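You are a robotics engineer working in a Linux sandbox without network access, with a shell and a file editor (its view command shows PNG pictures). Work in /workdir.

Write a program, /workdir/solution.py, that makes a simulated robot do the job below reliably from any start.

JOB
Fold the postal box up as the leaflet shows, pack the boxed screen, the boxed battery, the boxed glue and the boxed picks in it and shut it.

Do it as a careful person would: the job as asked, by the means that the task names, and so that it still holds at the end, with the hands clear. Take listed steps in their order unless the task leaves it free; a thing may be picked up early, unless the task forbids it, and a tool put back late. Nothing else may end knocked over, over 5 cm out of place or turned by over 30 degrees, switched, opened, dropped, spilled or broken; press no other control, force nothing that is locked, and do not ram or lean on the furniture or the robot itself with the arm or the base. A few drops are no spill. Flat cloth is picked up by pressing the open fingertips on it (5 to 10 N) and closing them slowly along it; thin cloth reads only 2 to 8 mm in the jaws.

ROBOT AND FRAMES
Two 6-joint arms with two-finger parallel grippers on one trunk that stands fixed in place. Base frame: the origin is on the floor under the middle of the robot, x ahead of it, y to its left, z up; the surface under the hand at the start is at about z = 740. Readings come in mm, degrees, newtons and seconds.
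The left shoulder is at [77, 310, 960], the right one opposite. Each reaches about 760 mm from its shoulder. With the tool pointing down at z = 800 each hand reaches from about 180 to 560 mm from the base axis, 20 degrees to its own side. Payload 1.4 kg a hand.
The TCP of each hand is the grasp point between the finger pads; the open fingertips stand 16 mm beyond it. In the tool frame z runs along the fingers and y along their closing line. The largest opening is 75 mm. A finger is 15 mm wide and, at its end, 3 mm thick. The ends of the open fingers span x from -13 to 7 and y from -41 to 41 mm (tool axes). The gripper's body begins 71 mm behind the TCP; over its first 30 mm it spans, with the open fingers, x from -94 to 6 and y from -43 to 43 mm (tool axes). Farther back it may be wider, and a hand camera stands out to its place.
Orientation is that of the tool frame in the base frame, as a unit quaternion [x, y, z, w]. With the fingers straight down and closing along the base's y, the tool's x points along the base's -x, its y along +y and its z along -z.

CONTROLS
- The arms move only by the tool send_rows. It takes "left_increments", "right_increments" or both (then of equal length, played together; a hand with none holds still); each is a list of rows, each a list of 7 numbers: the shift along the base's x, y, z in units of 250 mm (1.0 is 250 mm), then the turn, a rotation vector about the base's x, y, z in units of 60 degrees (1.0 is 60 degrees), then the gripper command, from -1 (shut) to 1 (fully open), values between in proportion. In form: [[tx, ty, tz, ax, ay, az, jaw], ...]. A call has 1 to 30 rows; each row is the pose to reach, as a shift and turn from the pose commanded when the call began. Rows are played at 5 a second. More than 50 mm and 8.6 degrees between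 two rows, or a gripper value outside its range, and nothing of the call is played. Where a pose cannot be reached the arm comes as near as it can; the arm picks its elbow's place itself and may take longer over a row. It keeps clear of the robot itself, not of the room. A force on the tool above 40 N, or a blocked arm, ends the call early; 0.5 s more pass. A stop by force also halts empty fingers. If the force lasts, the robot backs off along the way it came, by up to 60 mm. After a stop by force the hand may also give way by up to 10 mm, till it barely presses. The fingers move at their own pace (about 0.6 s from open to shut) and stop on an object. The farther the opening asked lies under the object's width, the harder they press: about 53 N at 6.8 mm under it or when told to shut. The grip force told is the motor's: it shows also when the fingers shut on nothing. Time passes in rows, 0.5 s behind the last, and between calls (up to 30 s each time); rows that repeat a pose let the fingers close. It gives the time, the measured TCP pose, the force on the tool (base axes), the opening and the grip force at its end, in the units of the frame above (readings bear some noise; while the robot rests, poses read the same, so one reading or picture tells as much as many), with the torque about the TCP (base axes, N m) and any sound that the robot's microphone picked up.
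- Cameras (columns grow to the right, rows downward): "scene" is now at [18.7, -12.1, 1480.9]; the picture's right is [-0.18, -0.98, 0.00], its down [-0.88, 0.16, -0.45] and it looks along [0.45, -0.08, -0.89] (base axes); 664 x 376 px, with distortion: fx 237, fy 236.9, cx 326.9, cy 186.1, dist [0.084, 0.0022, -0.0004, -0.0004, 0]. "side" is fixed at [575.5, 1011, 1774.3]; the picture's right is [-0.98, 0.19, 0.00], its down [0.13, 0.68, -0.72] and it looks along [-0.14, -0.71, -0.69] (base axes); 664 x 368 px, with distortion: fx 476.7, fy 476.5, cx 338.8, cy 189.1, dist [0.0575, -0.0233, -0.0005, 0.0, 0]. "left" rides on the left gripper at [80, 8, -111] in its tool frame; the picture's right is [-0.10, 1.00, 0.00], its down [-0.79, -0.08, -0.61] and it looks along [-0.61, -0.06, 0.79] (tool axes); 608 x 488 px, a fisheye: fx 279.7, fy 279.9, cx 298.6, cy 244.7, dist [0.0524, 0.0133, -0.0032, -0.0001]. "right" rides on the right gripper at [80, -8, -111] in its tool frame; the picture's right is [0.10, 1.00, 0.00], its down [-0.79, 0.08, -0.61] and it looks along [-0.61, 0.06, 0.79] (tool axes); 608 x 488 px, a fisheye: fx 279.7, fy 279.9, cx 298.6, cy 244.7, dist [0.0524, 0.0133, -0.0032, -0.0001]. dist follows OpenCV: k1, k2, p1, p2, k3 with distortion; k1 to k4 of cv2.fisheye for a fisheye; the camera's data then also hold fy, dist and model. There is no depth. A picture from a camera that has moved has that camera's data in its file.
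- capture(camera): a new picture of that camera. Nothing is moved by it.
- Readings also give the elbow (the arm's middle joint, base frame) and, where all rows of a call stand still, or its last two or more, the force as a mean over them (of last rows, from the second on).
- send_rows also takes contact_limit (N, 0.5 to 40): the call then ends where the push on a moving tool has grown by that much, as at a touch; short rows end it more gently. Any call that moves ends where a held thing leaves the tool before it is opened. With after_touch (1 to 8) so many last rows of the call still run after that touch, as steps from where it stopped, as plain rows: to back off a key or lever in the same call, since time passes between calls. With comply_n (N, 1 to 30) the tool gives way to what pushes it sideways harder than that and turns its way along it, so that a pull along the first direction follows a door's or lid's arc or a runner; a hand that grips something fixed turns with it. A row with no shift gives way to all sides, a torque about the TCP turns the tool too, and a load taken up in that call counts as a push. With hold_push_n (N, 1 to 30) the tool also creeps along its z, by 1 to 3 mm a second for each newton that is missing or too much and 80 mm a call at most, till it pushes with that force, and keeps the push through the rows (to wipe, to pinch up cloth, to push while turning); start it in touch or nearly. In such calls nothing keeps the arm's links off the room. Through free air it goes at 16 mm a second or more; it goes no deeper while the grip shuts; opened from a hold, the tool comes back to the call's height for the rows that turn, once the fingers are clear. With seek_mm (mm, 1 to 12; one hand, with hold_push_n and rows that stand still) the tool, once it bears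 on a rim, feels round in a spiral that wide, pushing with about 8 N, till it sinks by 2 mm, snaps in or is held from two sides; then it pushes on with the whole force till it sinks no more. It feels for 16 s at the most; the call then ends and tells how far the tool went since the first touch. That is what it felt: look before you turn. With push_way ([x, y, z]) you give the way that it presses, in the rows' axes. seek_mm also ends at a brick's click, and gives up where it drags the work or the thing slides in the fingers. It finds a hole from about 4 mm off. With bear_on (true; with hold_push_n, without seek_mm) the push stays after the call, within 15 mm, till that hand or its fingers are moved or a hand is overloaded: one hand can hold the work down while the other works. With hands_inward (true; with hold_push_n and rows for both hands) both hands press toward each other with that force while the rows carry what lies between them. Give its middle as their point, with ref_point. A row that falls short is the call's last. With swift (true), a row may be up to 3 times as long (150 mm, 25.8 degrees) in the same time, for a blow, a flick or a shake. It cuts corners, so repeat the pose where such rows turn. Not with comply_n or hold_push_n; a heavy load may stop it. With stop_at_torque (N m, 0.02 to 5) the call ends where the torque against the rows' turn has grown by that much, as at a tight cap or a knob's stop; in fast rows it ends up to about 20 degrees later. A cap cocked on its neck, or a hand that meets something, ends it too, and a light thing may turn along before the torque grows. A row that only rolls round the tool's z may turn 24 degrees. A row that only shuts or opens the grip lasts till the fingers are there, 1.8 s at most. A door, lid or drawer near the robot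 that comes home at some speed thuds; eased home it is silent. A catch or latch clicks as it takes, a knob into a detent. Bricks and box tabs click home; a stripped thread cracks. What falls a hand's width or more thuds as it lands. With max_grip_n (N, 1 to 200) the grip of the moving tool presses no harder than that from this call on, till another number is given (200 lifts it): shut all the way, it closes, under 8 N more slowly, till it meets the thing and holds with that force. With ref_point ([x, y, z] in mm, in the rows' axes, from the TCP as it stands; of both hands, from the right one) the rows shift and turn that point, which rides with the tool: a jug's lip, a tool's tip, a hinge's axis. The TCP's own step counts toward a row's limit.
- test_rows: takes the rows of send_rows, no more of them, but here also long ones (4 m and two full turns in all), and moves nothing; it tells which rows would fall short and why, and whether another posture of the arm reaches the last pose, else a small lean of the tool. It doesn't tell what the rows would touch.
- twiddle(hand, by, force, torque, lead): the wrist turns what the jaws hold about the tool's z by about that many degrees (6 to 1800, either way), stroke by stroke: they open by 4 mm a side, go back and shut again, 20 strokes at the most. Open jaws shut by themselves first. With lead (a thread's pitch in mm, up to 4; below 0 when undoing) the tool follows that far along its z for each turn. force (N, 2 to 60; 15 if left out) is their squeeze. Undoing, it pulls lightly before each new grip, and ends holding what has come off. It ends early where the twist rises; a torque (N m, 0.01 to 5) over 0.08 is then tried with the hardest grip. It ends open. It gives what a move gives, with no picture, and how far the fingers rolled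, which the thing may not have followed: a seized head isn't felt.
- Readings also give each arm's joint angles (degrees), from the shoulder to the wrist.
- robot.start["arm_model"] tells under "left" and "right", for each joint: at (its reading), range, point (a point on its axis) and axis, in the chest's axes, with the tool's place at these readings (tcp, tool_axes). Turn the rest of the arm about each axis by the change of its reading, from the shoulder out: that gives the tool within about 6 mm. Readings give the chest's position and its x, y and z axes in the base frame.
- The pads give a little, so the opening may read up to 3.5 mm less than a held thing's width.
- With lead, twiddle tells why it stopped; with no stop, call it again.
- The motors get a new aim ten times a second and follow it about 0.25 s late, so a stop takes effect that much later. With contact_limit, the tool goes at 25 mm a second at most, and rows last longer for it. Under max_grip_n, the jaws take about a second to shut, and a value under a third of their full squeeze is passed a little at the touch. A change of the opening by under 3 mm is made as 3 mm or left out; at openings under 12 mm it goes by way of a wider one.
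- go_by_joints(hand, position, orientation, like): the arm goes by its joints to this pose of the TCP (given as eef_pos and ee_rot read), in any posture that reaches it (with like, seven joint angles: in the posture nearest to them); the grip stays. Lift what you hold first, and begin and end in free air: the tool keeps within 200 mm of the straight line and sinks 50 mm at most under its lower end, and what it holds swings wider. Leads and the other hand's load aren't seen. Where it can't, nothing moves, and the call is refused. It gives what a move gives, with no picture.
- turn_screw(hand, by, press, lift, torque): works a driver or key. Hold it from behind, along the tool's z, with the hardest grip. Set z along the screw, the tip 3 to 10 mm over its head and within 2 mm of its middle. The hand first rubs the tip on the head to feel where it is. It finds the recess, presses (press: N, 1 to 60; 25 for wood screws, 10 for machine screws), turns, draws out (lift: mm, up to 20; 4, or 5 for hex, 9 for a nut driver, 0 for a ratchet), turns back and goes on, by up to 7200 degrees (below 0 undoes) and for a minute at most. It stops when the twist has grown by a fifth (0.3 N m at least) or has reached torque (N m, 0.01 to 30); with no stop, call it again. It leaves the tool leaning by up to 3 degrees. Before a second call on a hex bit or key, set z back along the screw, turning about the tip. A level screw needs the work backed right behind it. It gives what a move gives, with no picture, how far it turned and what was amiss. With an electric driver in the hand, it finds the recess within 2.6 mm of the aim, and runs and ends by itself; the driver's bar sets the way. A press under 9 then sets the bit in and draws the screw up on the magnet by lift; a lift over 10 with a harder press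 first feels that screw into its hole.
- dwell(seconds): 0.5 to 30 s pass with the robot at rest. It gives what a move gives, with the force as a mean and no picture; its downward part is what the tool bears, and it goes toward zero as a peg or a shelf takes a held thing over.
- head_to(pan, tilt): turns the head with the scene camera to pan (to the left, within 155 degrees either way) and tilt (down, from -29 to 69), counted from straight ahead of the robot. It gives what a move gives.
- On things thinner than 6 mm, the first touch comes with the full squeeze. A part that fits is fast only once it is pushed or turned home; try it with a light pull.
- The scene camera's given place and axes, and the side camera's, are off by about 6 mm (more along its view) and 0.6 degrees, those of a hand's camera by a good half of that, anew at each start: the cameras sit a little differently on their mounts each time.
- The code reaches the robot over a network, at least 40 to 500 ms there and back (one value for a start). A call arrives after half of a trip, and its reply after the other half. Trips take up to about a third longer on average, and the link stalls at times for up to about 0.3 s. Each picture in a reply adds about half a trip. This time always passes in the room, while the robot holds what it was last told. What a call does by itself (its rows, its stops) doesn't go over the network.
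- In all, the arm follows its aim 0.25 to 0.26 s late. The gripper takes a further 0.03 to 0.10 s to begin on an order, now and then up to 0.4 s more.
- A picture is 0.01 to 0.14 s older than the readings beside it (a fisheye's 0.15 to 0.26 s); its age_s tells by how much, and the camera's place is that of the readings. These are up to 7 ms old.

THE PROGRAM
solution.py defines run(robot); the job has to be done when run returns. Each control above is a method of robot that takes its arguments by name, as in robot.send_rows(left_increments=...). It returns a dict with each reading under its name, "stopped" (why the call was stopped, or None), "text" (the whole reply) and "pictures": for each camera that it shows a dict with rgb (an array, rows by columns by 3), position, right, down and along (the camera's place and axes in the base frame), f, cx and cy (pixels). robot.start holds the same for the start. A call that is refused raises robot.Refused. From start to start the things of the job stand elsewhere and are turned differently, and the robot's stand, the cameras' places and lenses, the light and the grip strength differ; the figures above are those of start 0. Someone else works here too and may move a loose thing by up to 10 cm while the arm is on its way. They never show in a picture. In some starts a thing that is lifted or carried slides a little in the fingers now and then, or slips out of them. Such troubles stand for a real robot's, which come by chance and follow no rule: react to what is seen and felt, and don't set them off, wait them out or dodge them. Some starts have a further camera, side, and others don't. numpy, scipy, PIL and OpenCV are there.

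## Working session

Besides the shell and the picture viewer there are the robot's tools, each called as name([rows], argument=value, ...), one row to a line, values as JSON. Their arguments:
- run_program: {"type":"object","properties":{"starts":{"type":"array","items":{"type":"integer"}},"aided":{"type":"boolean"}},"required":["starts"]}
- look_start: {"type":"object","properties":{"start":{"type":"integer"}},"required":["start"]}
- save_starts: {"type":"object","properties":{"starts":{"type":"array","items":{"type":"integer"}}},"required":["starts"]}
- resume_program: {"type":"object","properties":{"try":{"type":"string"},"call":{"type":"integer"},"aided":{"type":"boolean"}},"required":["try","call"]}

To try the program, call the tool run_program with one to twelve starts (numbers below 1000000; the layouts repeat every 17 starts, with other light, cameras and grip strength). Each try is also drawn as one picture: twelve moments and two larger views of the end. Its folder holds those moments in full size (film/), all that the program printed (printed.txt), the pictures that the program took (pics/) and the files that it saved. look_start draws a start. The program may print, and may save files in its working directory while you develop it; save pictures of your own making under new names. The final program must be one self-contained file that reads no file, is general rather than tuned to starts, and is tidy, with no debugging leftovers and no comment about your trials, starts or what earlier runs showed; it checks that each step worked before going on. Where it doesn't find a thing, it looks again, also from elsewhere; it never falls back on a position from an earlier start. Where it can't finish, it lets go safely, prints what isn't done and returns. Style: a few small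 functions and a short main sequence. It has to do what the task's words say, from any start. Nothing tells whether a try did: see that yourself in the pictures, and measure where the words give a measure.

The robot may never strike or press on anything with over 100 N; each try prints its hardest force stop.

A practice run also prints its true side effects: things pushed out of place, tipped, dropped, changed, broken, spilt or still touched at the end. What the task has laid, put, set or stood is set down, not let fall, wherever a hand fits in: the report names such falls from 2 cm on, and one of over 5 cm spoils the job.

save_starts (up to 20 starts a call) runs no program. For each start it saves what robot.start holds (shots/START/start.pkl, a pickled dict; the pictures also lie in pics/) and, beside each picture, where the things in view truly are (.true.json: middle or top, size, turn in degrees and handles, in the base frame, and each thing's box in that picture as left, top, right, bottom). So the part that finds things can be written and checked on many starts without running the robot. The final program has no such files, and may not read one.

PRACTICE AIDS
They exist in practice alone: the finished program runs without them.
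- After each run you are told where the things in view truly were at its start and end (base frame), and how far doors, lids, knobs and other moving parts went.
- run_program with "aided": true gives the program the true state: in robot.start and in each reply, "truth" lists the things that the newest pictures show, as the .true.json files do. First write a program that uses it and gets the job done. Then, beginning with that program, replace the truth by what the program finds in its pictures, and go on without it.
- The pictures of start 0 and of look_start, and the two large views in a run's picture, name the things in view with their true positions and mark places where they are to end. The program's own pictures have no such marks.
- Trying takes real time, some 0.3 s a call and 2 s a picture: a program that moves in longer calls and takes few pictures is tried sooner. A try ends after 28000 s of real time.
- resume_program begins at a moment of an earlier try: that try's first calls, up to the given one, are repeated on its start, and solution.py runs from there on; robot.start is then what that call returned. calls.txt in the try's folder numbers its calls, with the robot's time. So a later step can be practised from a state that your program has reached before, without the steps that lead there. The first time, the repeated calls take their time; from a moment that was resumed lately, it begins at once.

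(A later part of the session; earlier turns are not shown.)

View /tmp/a.png

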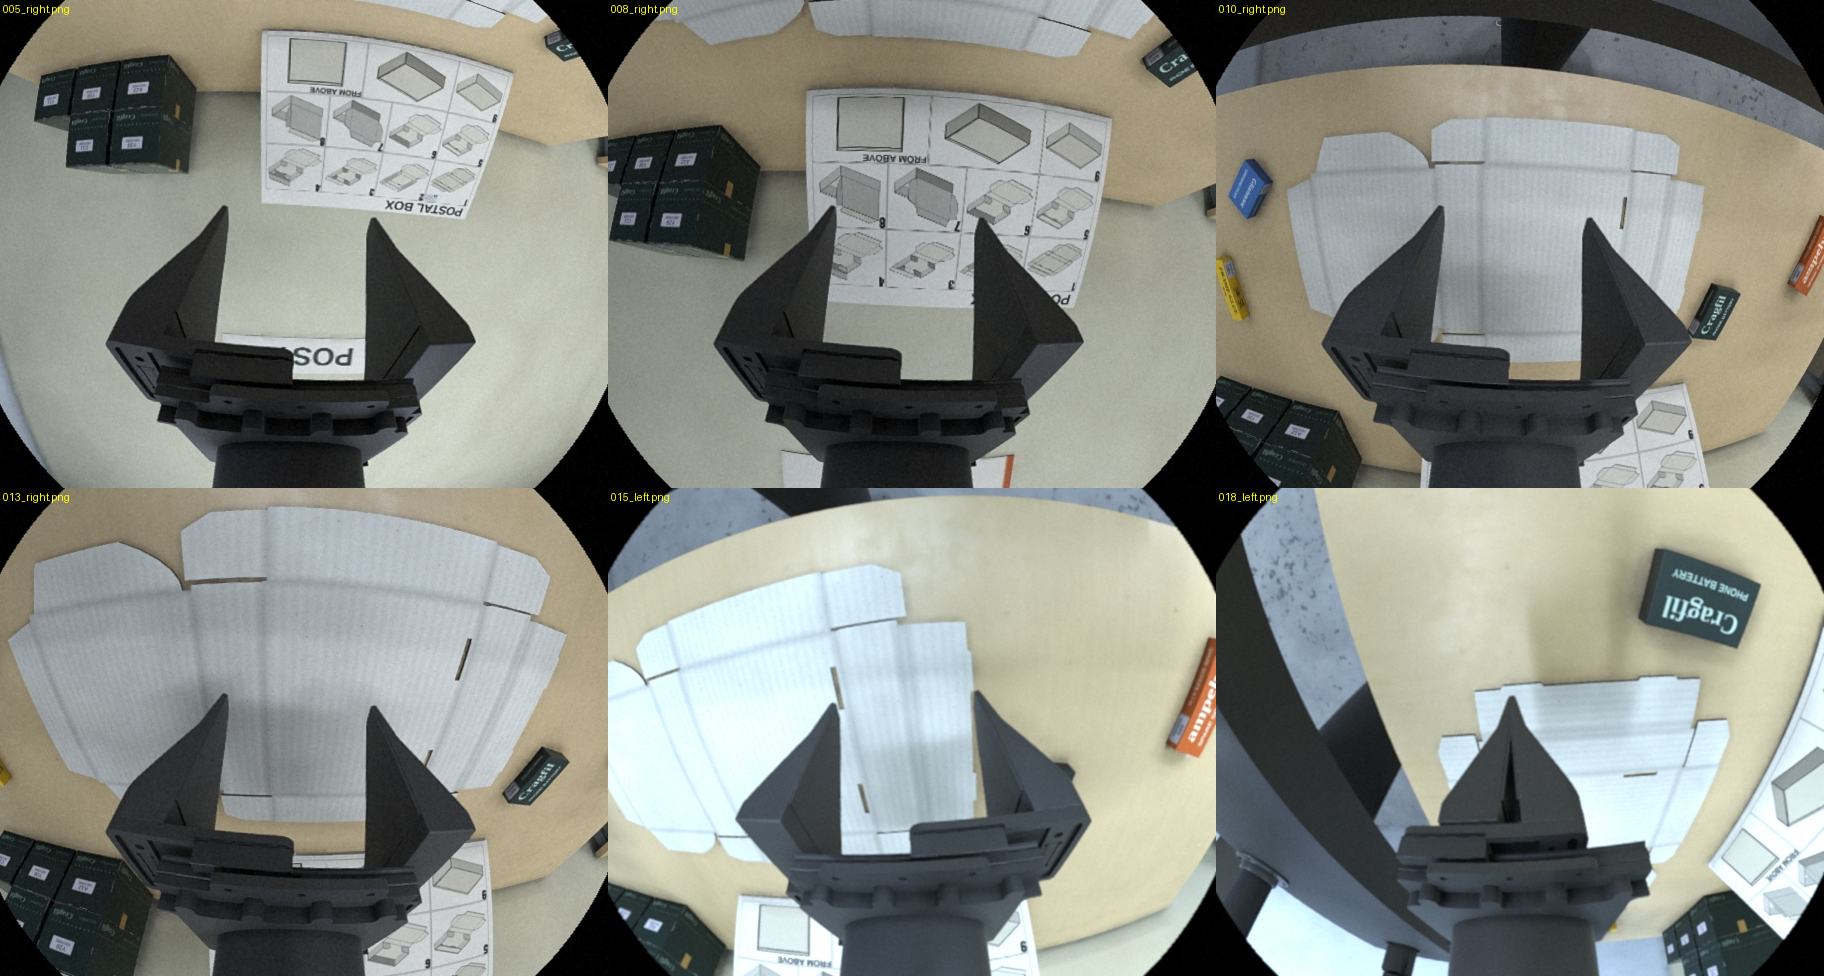

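View /tmp/b.png

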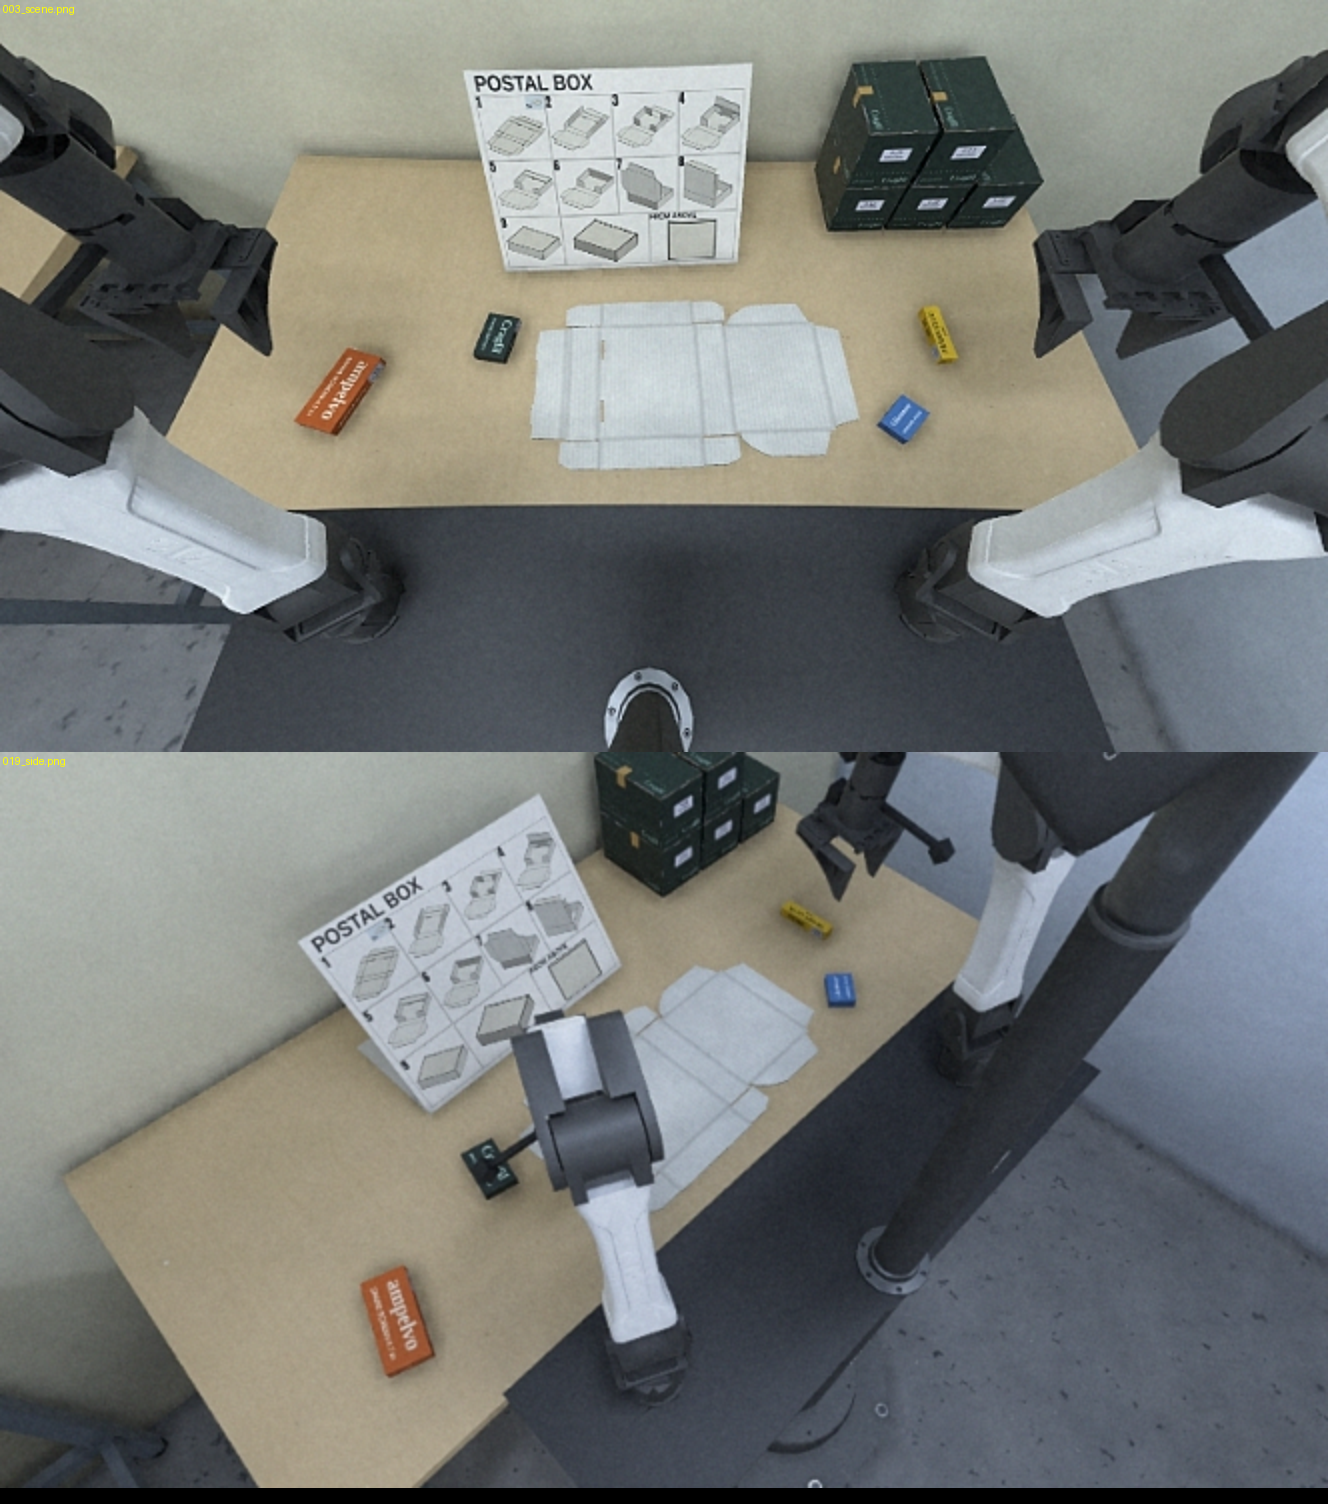

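```bash
cd /workdir/runs/002_start3/pics; python3 -c "
from PIL import Image
im=Image.open('008_right.png').crop((190,80,510,310)).rotate(180); im=im.resize((im.width*4,im.height*4),Image.LANCZOS); im.save('/tmp/a.png')
"
cd /workdir/dev; cat > cam0.py <<'EOF'
import numpy as np, cv2, json
def loadpic(base):
    c = json.load(open(base + '.json'))
    for k in ('position','right','down','along','dist'): c[k] = np.array(c[k], float)
    c['rgb'] = cv2.imread(base + '.png')[:, :, ::-1].copy()
    return c
def project(c, P):
    d = np.asarray(P, float) - c['position']
    x, y, z = d @ c['right'], d @ c['down'], d @ c['along']
    k = c['dist']
    if c['model'] == 'fisheye':
        r = np.hypot(x, y) + 1e-9; t = np.arctan2(r, z); t2 = t*t
        s = t*(1 + t2*(k[0] + t2*(k[1] + t2*(k[2] + t2*k[3]))))/r
        u, v = x*s, y*s
    else:
        x, y = x/z, y/z; r2 = x*x + y*y
        s = 1 + r2*(k[0] + r2*(k[1] + r2*k[4]))
        u = x*s + 2*k[2]*x*y + k[3]*(r2 + 2*x*x); v = y*s + k[2]*(r2 + 2*y*y) + 2*k[3]*x*y
    return np.stack([c['cx'] + c['f']*u, c['cy'] + c['fy']*v], -1)
def ortho(c, cx, cy, yaw, z, xr, yr, res):
    xs = np.arange(xr[0], xr[1], res); ys = np.arange(yr[0], yr[1], res)
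    Y, X = np.meshgrid(ys, xs); a = np.radians(yaw)
    P = np.stack([cx + X*np.cos(a) - Y*np.sin(a), cy + X*np.sin(a) + Y*np.cos(a), X*0 + z], -1)
    uv = project(c, P).astype(np.float32)
    return cv2.remap(c['rgb'], uv[..., 0], uv[..., 1], cv2.INTER_CUBIC)
EOF
python3 -c "
from cam0 import *
o=[]
for n in ['013_right','015_left']:
    c=loadpic('/workdir/runs/002_start3/pics/'+n)
    im=ortho(c,392,3,-178,743,(-180,180),(-220,360),0.4)
    for x in range(-150,151,50): cv2.line(im,(0,int((x+180)/0.4)),(1500,int((x+180)/0.4)),(255,0,0),1)
    for y in range(-200,351,50): cv2.line(im,(int((y+220)/0.4),0),(int((y+220)/0.4),1000),(255,0,0),1)
    o.append(im)
cv2.imwrite('/tmp/b.png',np.vstack(o)[:,:,::-1])
"
```

```text
(no output)
```

View /tmp/a.png

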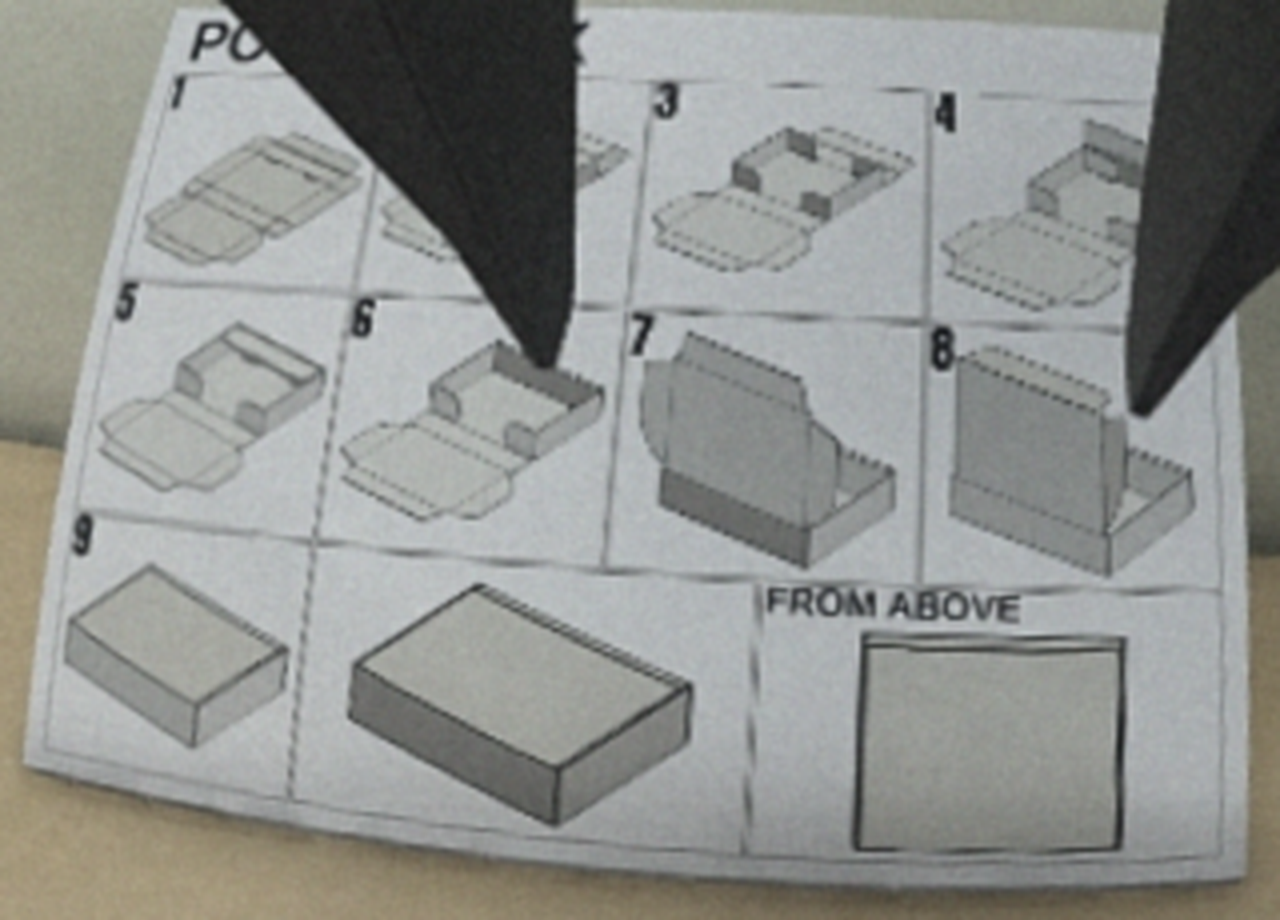

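View /tmp/b.png

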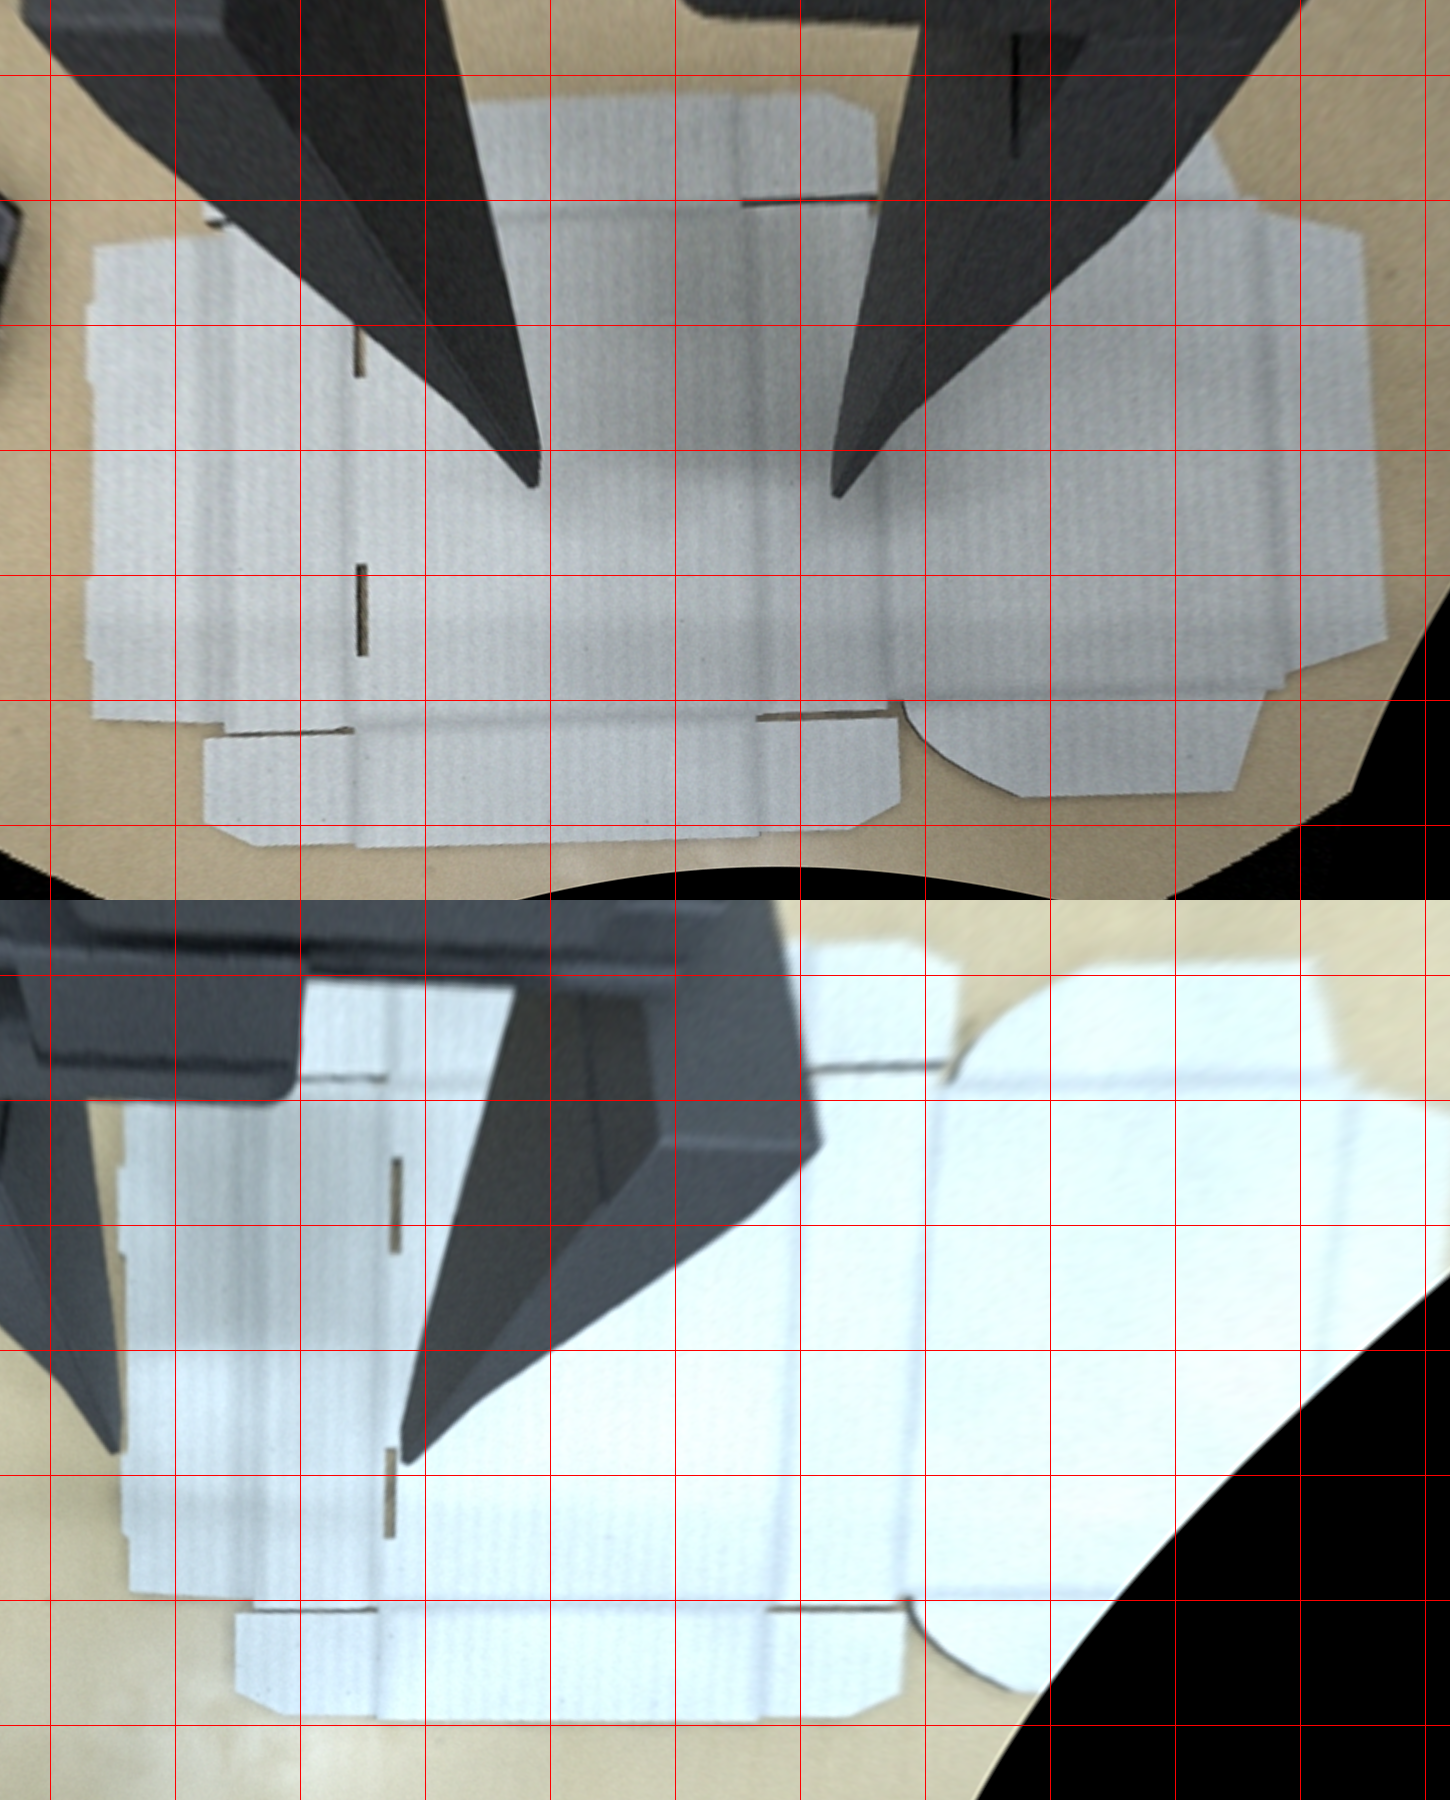

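```bash
cd /workdir/dev; cat > kin0.py <<'EOF'
import numpy as np
from scipy.spatial.transform import Rotation as Rot
JI = [0, 1, 3, 4, 5, 6]
def rod(a, t):
    K = np.array([[0, -a[2], a[1]], [a[2], 0, -a[0]], [-a[1], a[0], 0]])
    return np.eye(3) + np.sin(t)*K + (1 - np.cos(t))*K @ K
class Chain:
    def __init__(s, start, h):
        m = start['arm_model'][h]
        C = np.array(start['chest axes'], float).T; o = np.array(start['chest position'], float)
        s.at = np.array(m['at'])[JI]; s.lim = np.array(m['range'])[JI]
        s.pt = np.array(m['point'])[JI] @ C.T + o
        s.ax = np.array(m['axis'])[JI] @ C.T; s.ax /= np.linalg.norm(s.ax, axis=1)[:, None]
        s.p0 = C @ m['tcp'] + o; s.R0 = Rot.from_matrix(C @ np.array(m['tool_axes']).T).as_matrix()
    def fk(s, q, full=False):
        R = np.eye(3); t = np.zeros(3); pts = []; axs = []
        for a, c, d in zip(s.ax, s.pt, np.radians(q - s.at)):
            pts.append(R @ c + t); axs.append(R @ a)
            Q = rod(a, d); t = t + R @ (c - Q @ c); R = R @ Q
        p = R @ s.p0 + t
        if full: return p, R @ s.R0, np.array(pts), np.array(axs)
        return p, R @ s.R0
    def ik(s, p, R, q, n=30):
        q = np.array(q, float)
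        for _ in range(n):
            pp, RR, pts, axs = s.fk(q, True)
            e = np.r_[p - pp, 200*Rot.from_matrix(R @ RR.T).as_rotvec()]
            if np.abs(e).max() < 0.02: break
            J = np.vstack([np.cross(axs, pp - pts).T, 200*axs.T])
            d = np.degrees(np.linalg.solve(J.T @ J + 25*np.eye(6), J.T @ e))
            q = q + d*min(1, 25/np.abs(d).max())
        return q, np.abs(e).max(), np.minimum(q - s.lim[:, 0], s.lim[:, 1] - q).min()
EOF
python3 -c "
from kin0 import *
import pickle
np.set_printoptions(precision=2,suppress=True,linewidth=200)
for s in range(0,17,3):
  st=pickle.load(open(f'../shots/{s}/start.pkl','rb'))
  for h in ['left','right']:
    c=Chain(st,h)
    p,R,pts,axs=c.fk(np.array([0,0,90,90,90,0.]),True)
    print(h,p,Rot.from_matrix(R).as_quat(),pts.ravel())
print(axs)
for q in ([0,0,90,0,90,0],[0,30,90,60,90,0],[0,0,60,60,90,0]): print(q,c.fk(np.array(q,float)))
"
python3 -c "
from PIL import Image
im=Image.open('/workdir/runs/002_start3/film.png'); print(im.size); print(Image.open('/workdir/runs/002_start3/film/09_26s.png').size)"
```

```text
left [ 281.03  299.99 1043.67] [ 0.  1.  0. -0.] [  60.02  300.08  919.1    80.03  300.04  960.     79.99  300.03 1223.99  325.01  299.96 1283.95  364.58  299.92 1209.93  325.01  299.98 1174.65]
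right [ 280.8  -300.03 1043.65] [ 0.  1.  0. -0.] [  59.78 -299.92  919.1    79.82 -299.91  960.     79.78 -299.86 1223.99  324.78 -300.02 1284.    364.3  -300.08 1209.95  324.77 -300.06 1174.7 ]
left [ 281.08  299.9  1043.86] [ 0.  1. -0. -0.] [  60.12  299.98  919.3    80.15  299.92  960.2    80.1   299.93 1224.2   325.13  299.89 1284.15  364.61  299.84 1210.19  325.15  299.79 1174.85]
right [ 280.85 -300.13 1043.85] [ 0.  1. -0. -0.] [  59.88 -300.02  919.3    79.93 -299.98  960.2    79.92 -299.97 1224.22  324.92 -300.13 1284.14  364.37 -300.16 1210.11  324.89 -300.15 1174.84]
left [ 280.96  300.03 1043.74] [ 0.  1. -0.  0.] [  60.02  300.08  919.1    80.    300.    960.     80.03  300.   1224.01  324.98  299.94 1284.03  364.52  300.01 1210.03  325.01  299.93 1174.73]
right [ 280.81 -299.98 1043.7 ] [ 0.  1.  0. -0.] [  59.78 -299.92  919.1    79.76 -299.91  960.     79.83 -299.9  1223.99  324.78 -300.02 1283.94  364.33 -300.08 1209.95  324.79 -300.08 1174.74]
left [ 281.08  299.82 1043.63] [ 0.  1. -0.  0.] [  60.12  299.88  919.     80.14  299.88  959.9    80.19  299.85 1223.9   325.14  299.75 1283.86  364.67  299.76 1209.88  325.13  299.71 1174.56]
right [ 280.86 -300.17 1043.63] [0. 1. 0. 0.] [  59.88 -300.12  919.     79.87 -300.07  959.9    79.84 -300.13 1223.93  324.87 -300.2  1283.93  364.38 -300.24 1209.85  324.86 -300.27 1174.63]
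left [ 281.17  299.76 1043.73] [0. 1. 0. 0.] [  60.12  299.88  919.1    80.09  299.82  960.     80.2   299.85 1224.02  325.16  299.71 1283.95  364.67  299.72 1209.94  325.14  299.75 1174.64]
right [ 280.86 -300.25 1043.71] [0. 1. 0. 0.] [  59.88 -300.12  919.1    79.9  -300.1   960.     79.86 -300.13 1223.98  324.92 -300.23 1284.04  364.39 -300.23 1210.03  324.87 -300.23 1174.74]
left [ 281.09  299.75 1043.65] [0. 1. 0. 0.] [  60.12  299.88  919.     80.14  299.87  959.9    80.13  299.83 1223.89  325.15  299.74 1283.95  364.67  299.7  1209.93  325.13  299.75 1174.65]
right [ 280.86 -300.14 1043.62] [0. 1. 0. 0.] [  59.88 -300.12  919.     79.88 -300.07  959.9    79.9  -300.07 1223.9   324.88 -300.15 1283.92  364.37 -300.19 1209.89  324.91 -300.21 1174.61]
[[ 0.  0.  1.]
 [ 0.  1.  0.]
 [ 0.  1. -0.]
 [ 0.  1. -0.]
 [-1.  0. -0.]
 [ 0.  0. -1.]]
[0, 0, 90, 0, 90, 0] (array([ 565.17, -300.25, 1239.9 ]), array([[ 0.,  0.,  1.],
       [ 0.,  1., -0.],
       [-1.,  0.,  0.]]))
[0, 30, 90, 60, 90, 0] (array([ 410.04, -300.19,  877.71]), array([[-1.,  0.,  0.],
       [ 0.,  1.,  0.],
       [-0.,  0., -1.]]))
[0, 0, 60, 60, 90, 0] (array([ 448.14, -300.2 , 1240.1 ]), array([[-0.5 ,  0.  ,  0.87],
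       [ 0.  ,  1.  , -0.  ],
       [-0.87,  0.  , -0.5 ]]))
(1280, 1000)
(640, 400)
```

View /workdir/runs/002_start3/film.png

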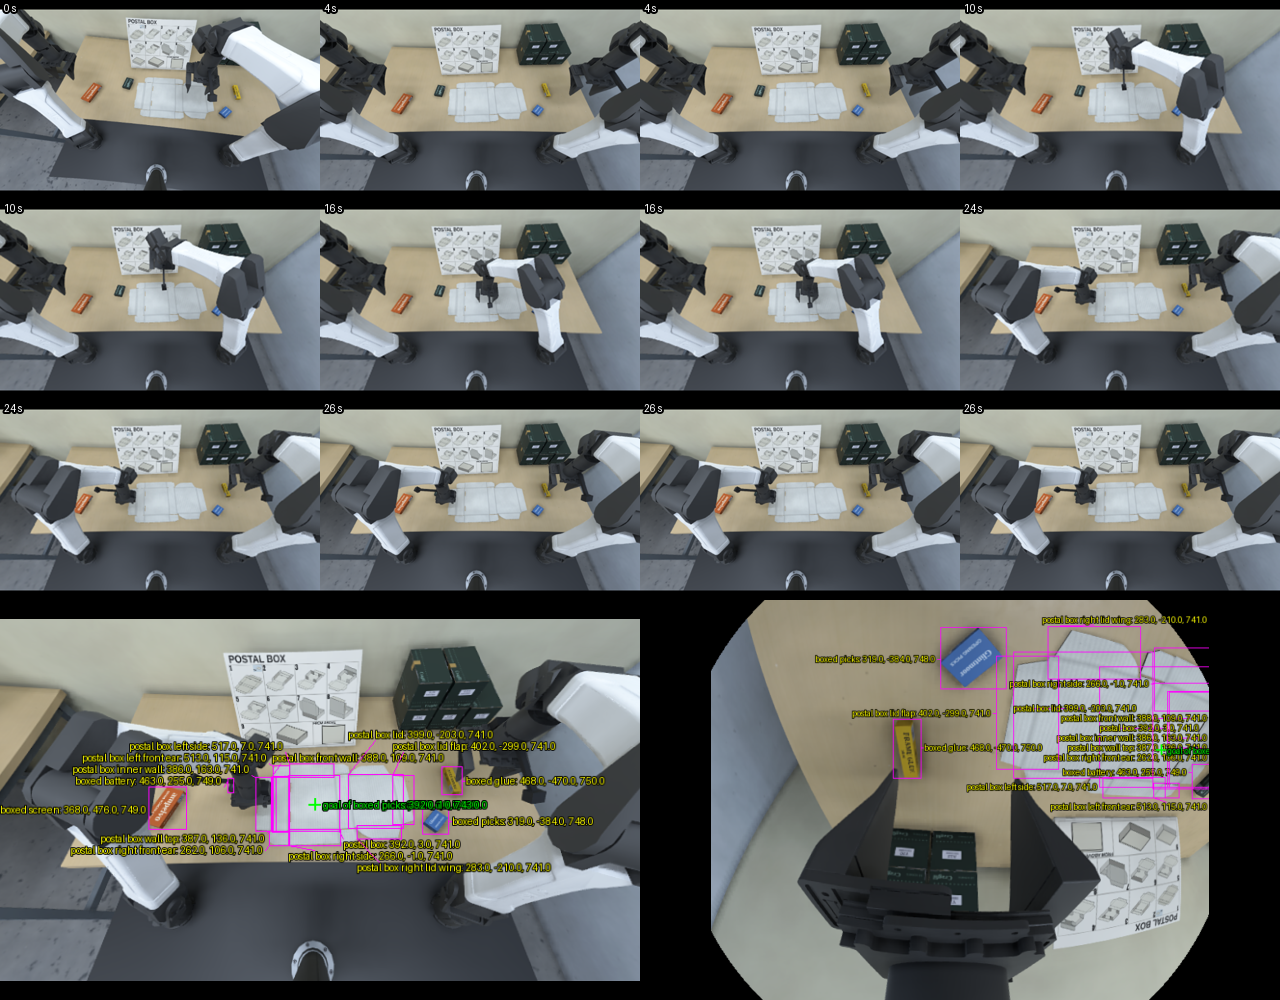

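```bash
cd /workdir/dev; cat > p_kin.py <<'EOF'
import numpy as np
import cv2
from scipy.spatial.transform import Rotation

# ---------------------------------------------------------------- geometry

X, Y, Z = np.eye(3)
DOWN = np.diag([-1.0, 1.0, -1.0])
HANDS = ('left', 'right')


def vec(*a):
    return np.array(a, float)


def unit(v):
    return v / np.linalg.norm(v)


def sin(a):
    return np.sin(np.radians(a))


def cos(a):
    return np.cos(np.radians(a))


def angle(y, x):
    return np.degrees(np.arctan2(y, x))


def wrap(a):
    return (a + 180) % 360 - 180


def rot(v):
    """Rotation matrix of a rotation vector in degrees."""
    return cv2.Rodrigues(np.radians(np.asarray(v, float)))[0]


def rotvec(R):
    return Rotation.from_matrix(R).as_rotvec(degrees=True)


class Chain:
    """Forward and inverse kinematics of one arm, from the robot's own arm model."""
    JOINTS = [0, 1, 3, 4, 5, 6]
    HOME = vec(0, 0, 90, 90, 90, 0)

    def __init__(self, start, hand):
        m = start['arm_model'][hand]
        C, o = np.array(start['chest axes']).T, np.array(start['chest position'])
        self.at = np.array(m['at'])[self.JOINTS]
        self.limits = np.array(m['range'])[self.JOINTS]
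        self.points = np.array(m['point'])[self.JOINTS] @ C.T + o
        self.axes = np.array([unit(C @ m['axis'][j]) for j in self.JOINTS])
        self.tcp = C @ m['tcp'] + o
        self.tool = rot(rotvec(C @ np.array(m['tool_axes']).T))
        self.tcp, self.tool, self.points, self.axes = self.forward(self.HOME)
        self.at = self.HOME

    def forward(self, q):
        R, t, points, axes = np.eye(3), np.zeros(3), [], []
        for a, c, d in zip(self.axes, self.points, q - self.at):
            points.append(R @ c + t)
            axes.append(R @ a)
            Q = rot(a * d)
            t, R = t + R @ (c - Q @ c), R @ Q
        return R @ self.tcp + t, R @ self.tool, np.array(points), np.array(axes)

    def inverse(self, p, R):
        """Joint angles of the elbow-up posture, or None out of reach."""
        base, shoulder, elbow, wrist, bend = self.points[:5]
        knot = vec(wrist[0], wrist[1], bend[2])
        w = p + R @ self.tool.T @ (knot - self.tcp) - base
        azimuth = angle(w[1], w[0])
        R = rot(-Z * azimuth) @ R
        pitch = angle(-R[2, 2], R[0, 2])
        side = np.degrees(np.arcsin(np.clip(R[1, 2], -1, 1)))
        rest = (rot(Y * (pitch - 90)) @ rot(X * side) @ DOWN).T @ R
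        link = wrist[2] - bend[2]
        r = np.hypot(w[0], w[1]) - link * cos(pitch) - (shoulder - base)[0]
        z = w[2] + link * sin(pitch) - (shoulder - base)[2]
        upper, fore = (elbow - shoulder)[2], np.hypot(*(wrist - elbow)[[0, 2]])
        c = (r * r + z * z - upper ** 2 - fore ** 2) / (2 * upper * fore)
        if abs(c) > 0.985:
            return None
        knee = np.degrees(np.arccos(c))
        lift = angle(r, z) - angle(fore * sin(knee), upper + fore * c)
        knee += angle(*(wrist - elbow)[[2, 0]])
        signs = np.sign([self.axes[0, 2], 1, 1, 1, self.axes[4, 0], -self.axes[5, 2]])
        turn = vec(azimuth, lift, knee - 90, pitch - lift - knee, side, angle(rest[1, 0], rest[0, 0]))
        return self.HOME + signs * turn

    def margin(self, p, R):
        """Degrees that the pose leaves to the nearest joint limit; negative if out of reach."""
        q = self.inverse(p, R)
        return -99.0 if q is None else np.minimum(q - self.limits[:, 0], self.limits[:, 1] - q).min()
EOF
python3 -c "
from p_kin import *
import pickle
np.set_printoptions(precision=2,suppress=True,linewidth=200)
st=pickle.load(open('../shots/3/start.pkl','rb'))
rng=np.random.default_rng(0)
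for h in HANDS:
    c=Chain(st,h)
    for i in range(3):
        q=c.HOME+rng.uniform(-40,40,6); q[3]-=40
        print(q, c.inverse(*c.forward(q)[:2])-q)
    for r in pickle.load(open('../runs/002_start3/log.pkl','rb'))[:1]: print(list(r))
"
cat > devbot.py <<'EOF'

import pickle, json
np.set_printoptions(precision=1, suppress=True, linewidth=200)
class Bot:
    def __init__(s, robot):
        s.r = robot; s.last = robot.start
        s.cmd = {h: s.pose(h) for h in HANDS}
        s.jaw = {'left': 1.0, 'right': 1.0}
        s.ch = {h: Chain(robot.start, h) for h in HANDS}
        s.log = []
    def pose(s, h):
        return np.array(s.last[h + '_eef_pos'], float), Rotation.from_quat(s.last[h + '_ee_rot']).as_matrix()
    def rows(s, h, p, R, jaw, n):
        p0, R0 = s.cmd[h]
        rv = rotvec(R @ R0.T)
        return [list((p - p0) * (i + 1) / n / 250) + list(rv * (i + 1) / n / 60) + [jaw] for i in range(n)]
    def ok(s, h, p, R):
        p0, R0 = s.cmd[h]; rv = rotvec(R @ R0.T)
        return min(s.ch[h].margin(p0 + (p - p0)*t, rot(rv*t) @ R0) for t in np.linspace(0.1, 1, 10))
    def move(s, step=40, hold=0, **kw):
        tg = {h: kw.pop(h) for h in HANDS if h in kw}
        n = 1
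        for h, t in tg.items():
            p0, R0 = s.cmd[h]
            n = max(n, int(np.ceil(np.linalg.norm(np.array(t[0]) - p0) / step)), int(np.ceil(np.linalg.norm(rotvec(t[1] @ R0.T)) / 8)))
        args = {}
        for h, t in tg.items():
            if len(t) > 2: s.jaw[h] = t[2]
            r = s.rows(h, np.array(t[0], float), t[1], s.jaw[h], n)
            args[h + '_increments'] = r + [r[-1]] * hold
        s.last = s.r.send_rows(**args, **kw)
        for h, t in tg.items(): s.cmd[h] = (np.array(t[0], float), t[1])
        for h in tg:
            p, R = s.pose(h)
            print(h, 'cmd', s.cmd[h][0], 'err', p - s.cmd[h][0], 'rot', rotvec(R @ s.cmd[h][1].T), 'F', s.last[h + '_contact_force'], s.last['stopped'], 'n', n, 't', s.last['t'])
        return s.last
    def cap(s, c):
        r = s.r.capture(camera=c)
        s.log.append(dict(cam=c, pic=r['pictures'][c], truth=r.get('truth'), read={k: v for k, v in s.last.items() if k not in ('pictures', 'text', 'truth')}))
        return r
EOF
cat p_kin.py devbot.py - > ../solution.py <<'EOF'

def run(robot):
    b = Bot(robot)
    park = {'left': (vec(300, 450, 1000), DOWN), 'right': (vec(300, -450, 1000), DOWN)}
    b.move(**park)
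    robot.head_to(pan=0, tilt=62)
    r = b.cap('scene')
    box = [t for t in r['truth'] if t['name'] == 'postal box'][0]
    c = np.array(box['centre']); rng = np.random.default_rng(1)
    for h, sg in (('left', 1), ('right', -1)):
        b.move(**{h: (vec(330, 150*sg, 900), rot(-Z*40*sg) @ DOWN, -1)})
        k = 0
        while k < 22:
            tilt = rng.normal(0, 22, 2)
            R = rot([tilt[0], tilt[1], 0]) @ rot(Z*(rng.uniform(-105, 105) - 40*sg)) @ DOWN
            p = c + vec(rng.uniform(-110, 90), rng.uniform(-190, 120), rng.uniform(50, 130))
            if np.hypot(*tilt) > 48 or b.ok(h, p, R) < 5 or np.linalg.norm(rotvec(R @ b.cmd[h][1].T)) > 110: continue
            b.move(hold=1, **{h: (p, R)}); b.cap(h); k += 1
        b.move(**{h: (vec(330, 150*sg, 900), rot(-Z*40*sg) @ DOWN, -1)})
        b.move(**{h: park[h]})
    pickle.dump((robot.start, b.log), open('log.pkl', 'wb'))
EOF
```

```text
[ 10.96 -18.42  53.28  11.32 115.06  33.02] [ 0.04 -0.02  0.04 -0.03  0.01 -0.01]
[  8.53  18.36  93.49  84.81 115.27 -39.78] [ 0.02  0.   -0.01  0.   -0.   -0.  ]
[ 28.59 -37.31 108.37  24.05 119.05   3.32] [ 0.02 -0.01  0.01 -0.   -0.   -0.  ]
['stopped', 'text', 'taken', 'truth', 'pictures']
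[-16.02  -6.19  52.27  19.94 103.65  11.78] [-0.03  0.   -0.01  0.01 -0.    0.01]
[  9.23  -9.31 129.78  88.47 104.84  12.04] [-0.03 -0.    0.    0.    0.01  0.  ]
[ 15.08  -8.89  60.81  67.72  92.03 -15.18] [-0.02 -0.    0.    0.01 -0.    0.01]
['stopped', 'text', 'taken', 'truth', 'pictures']
```

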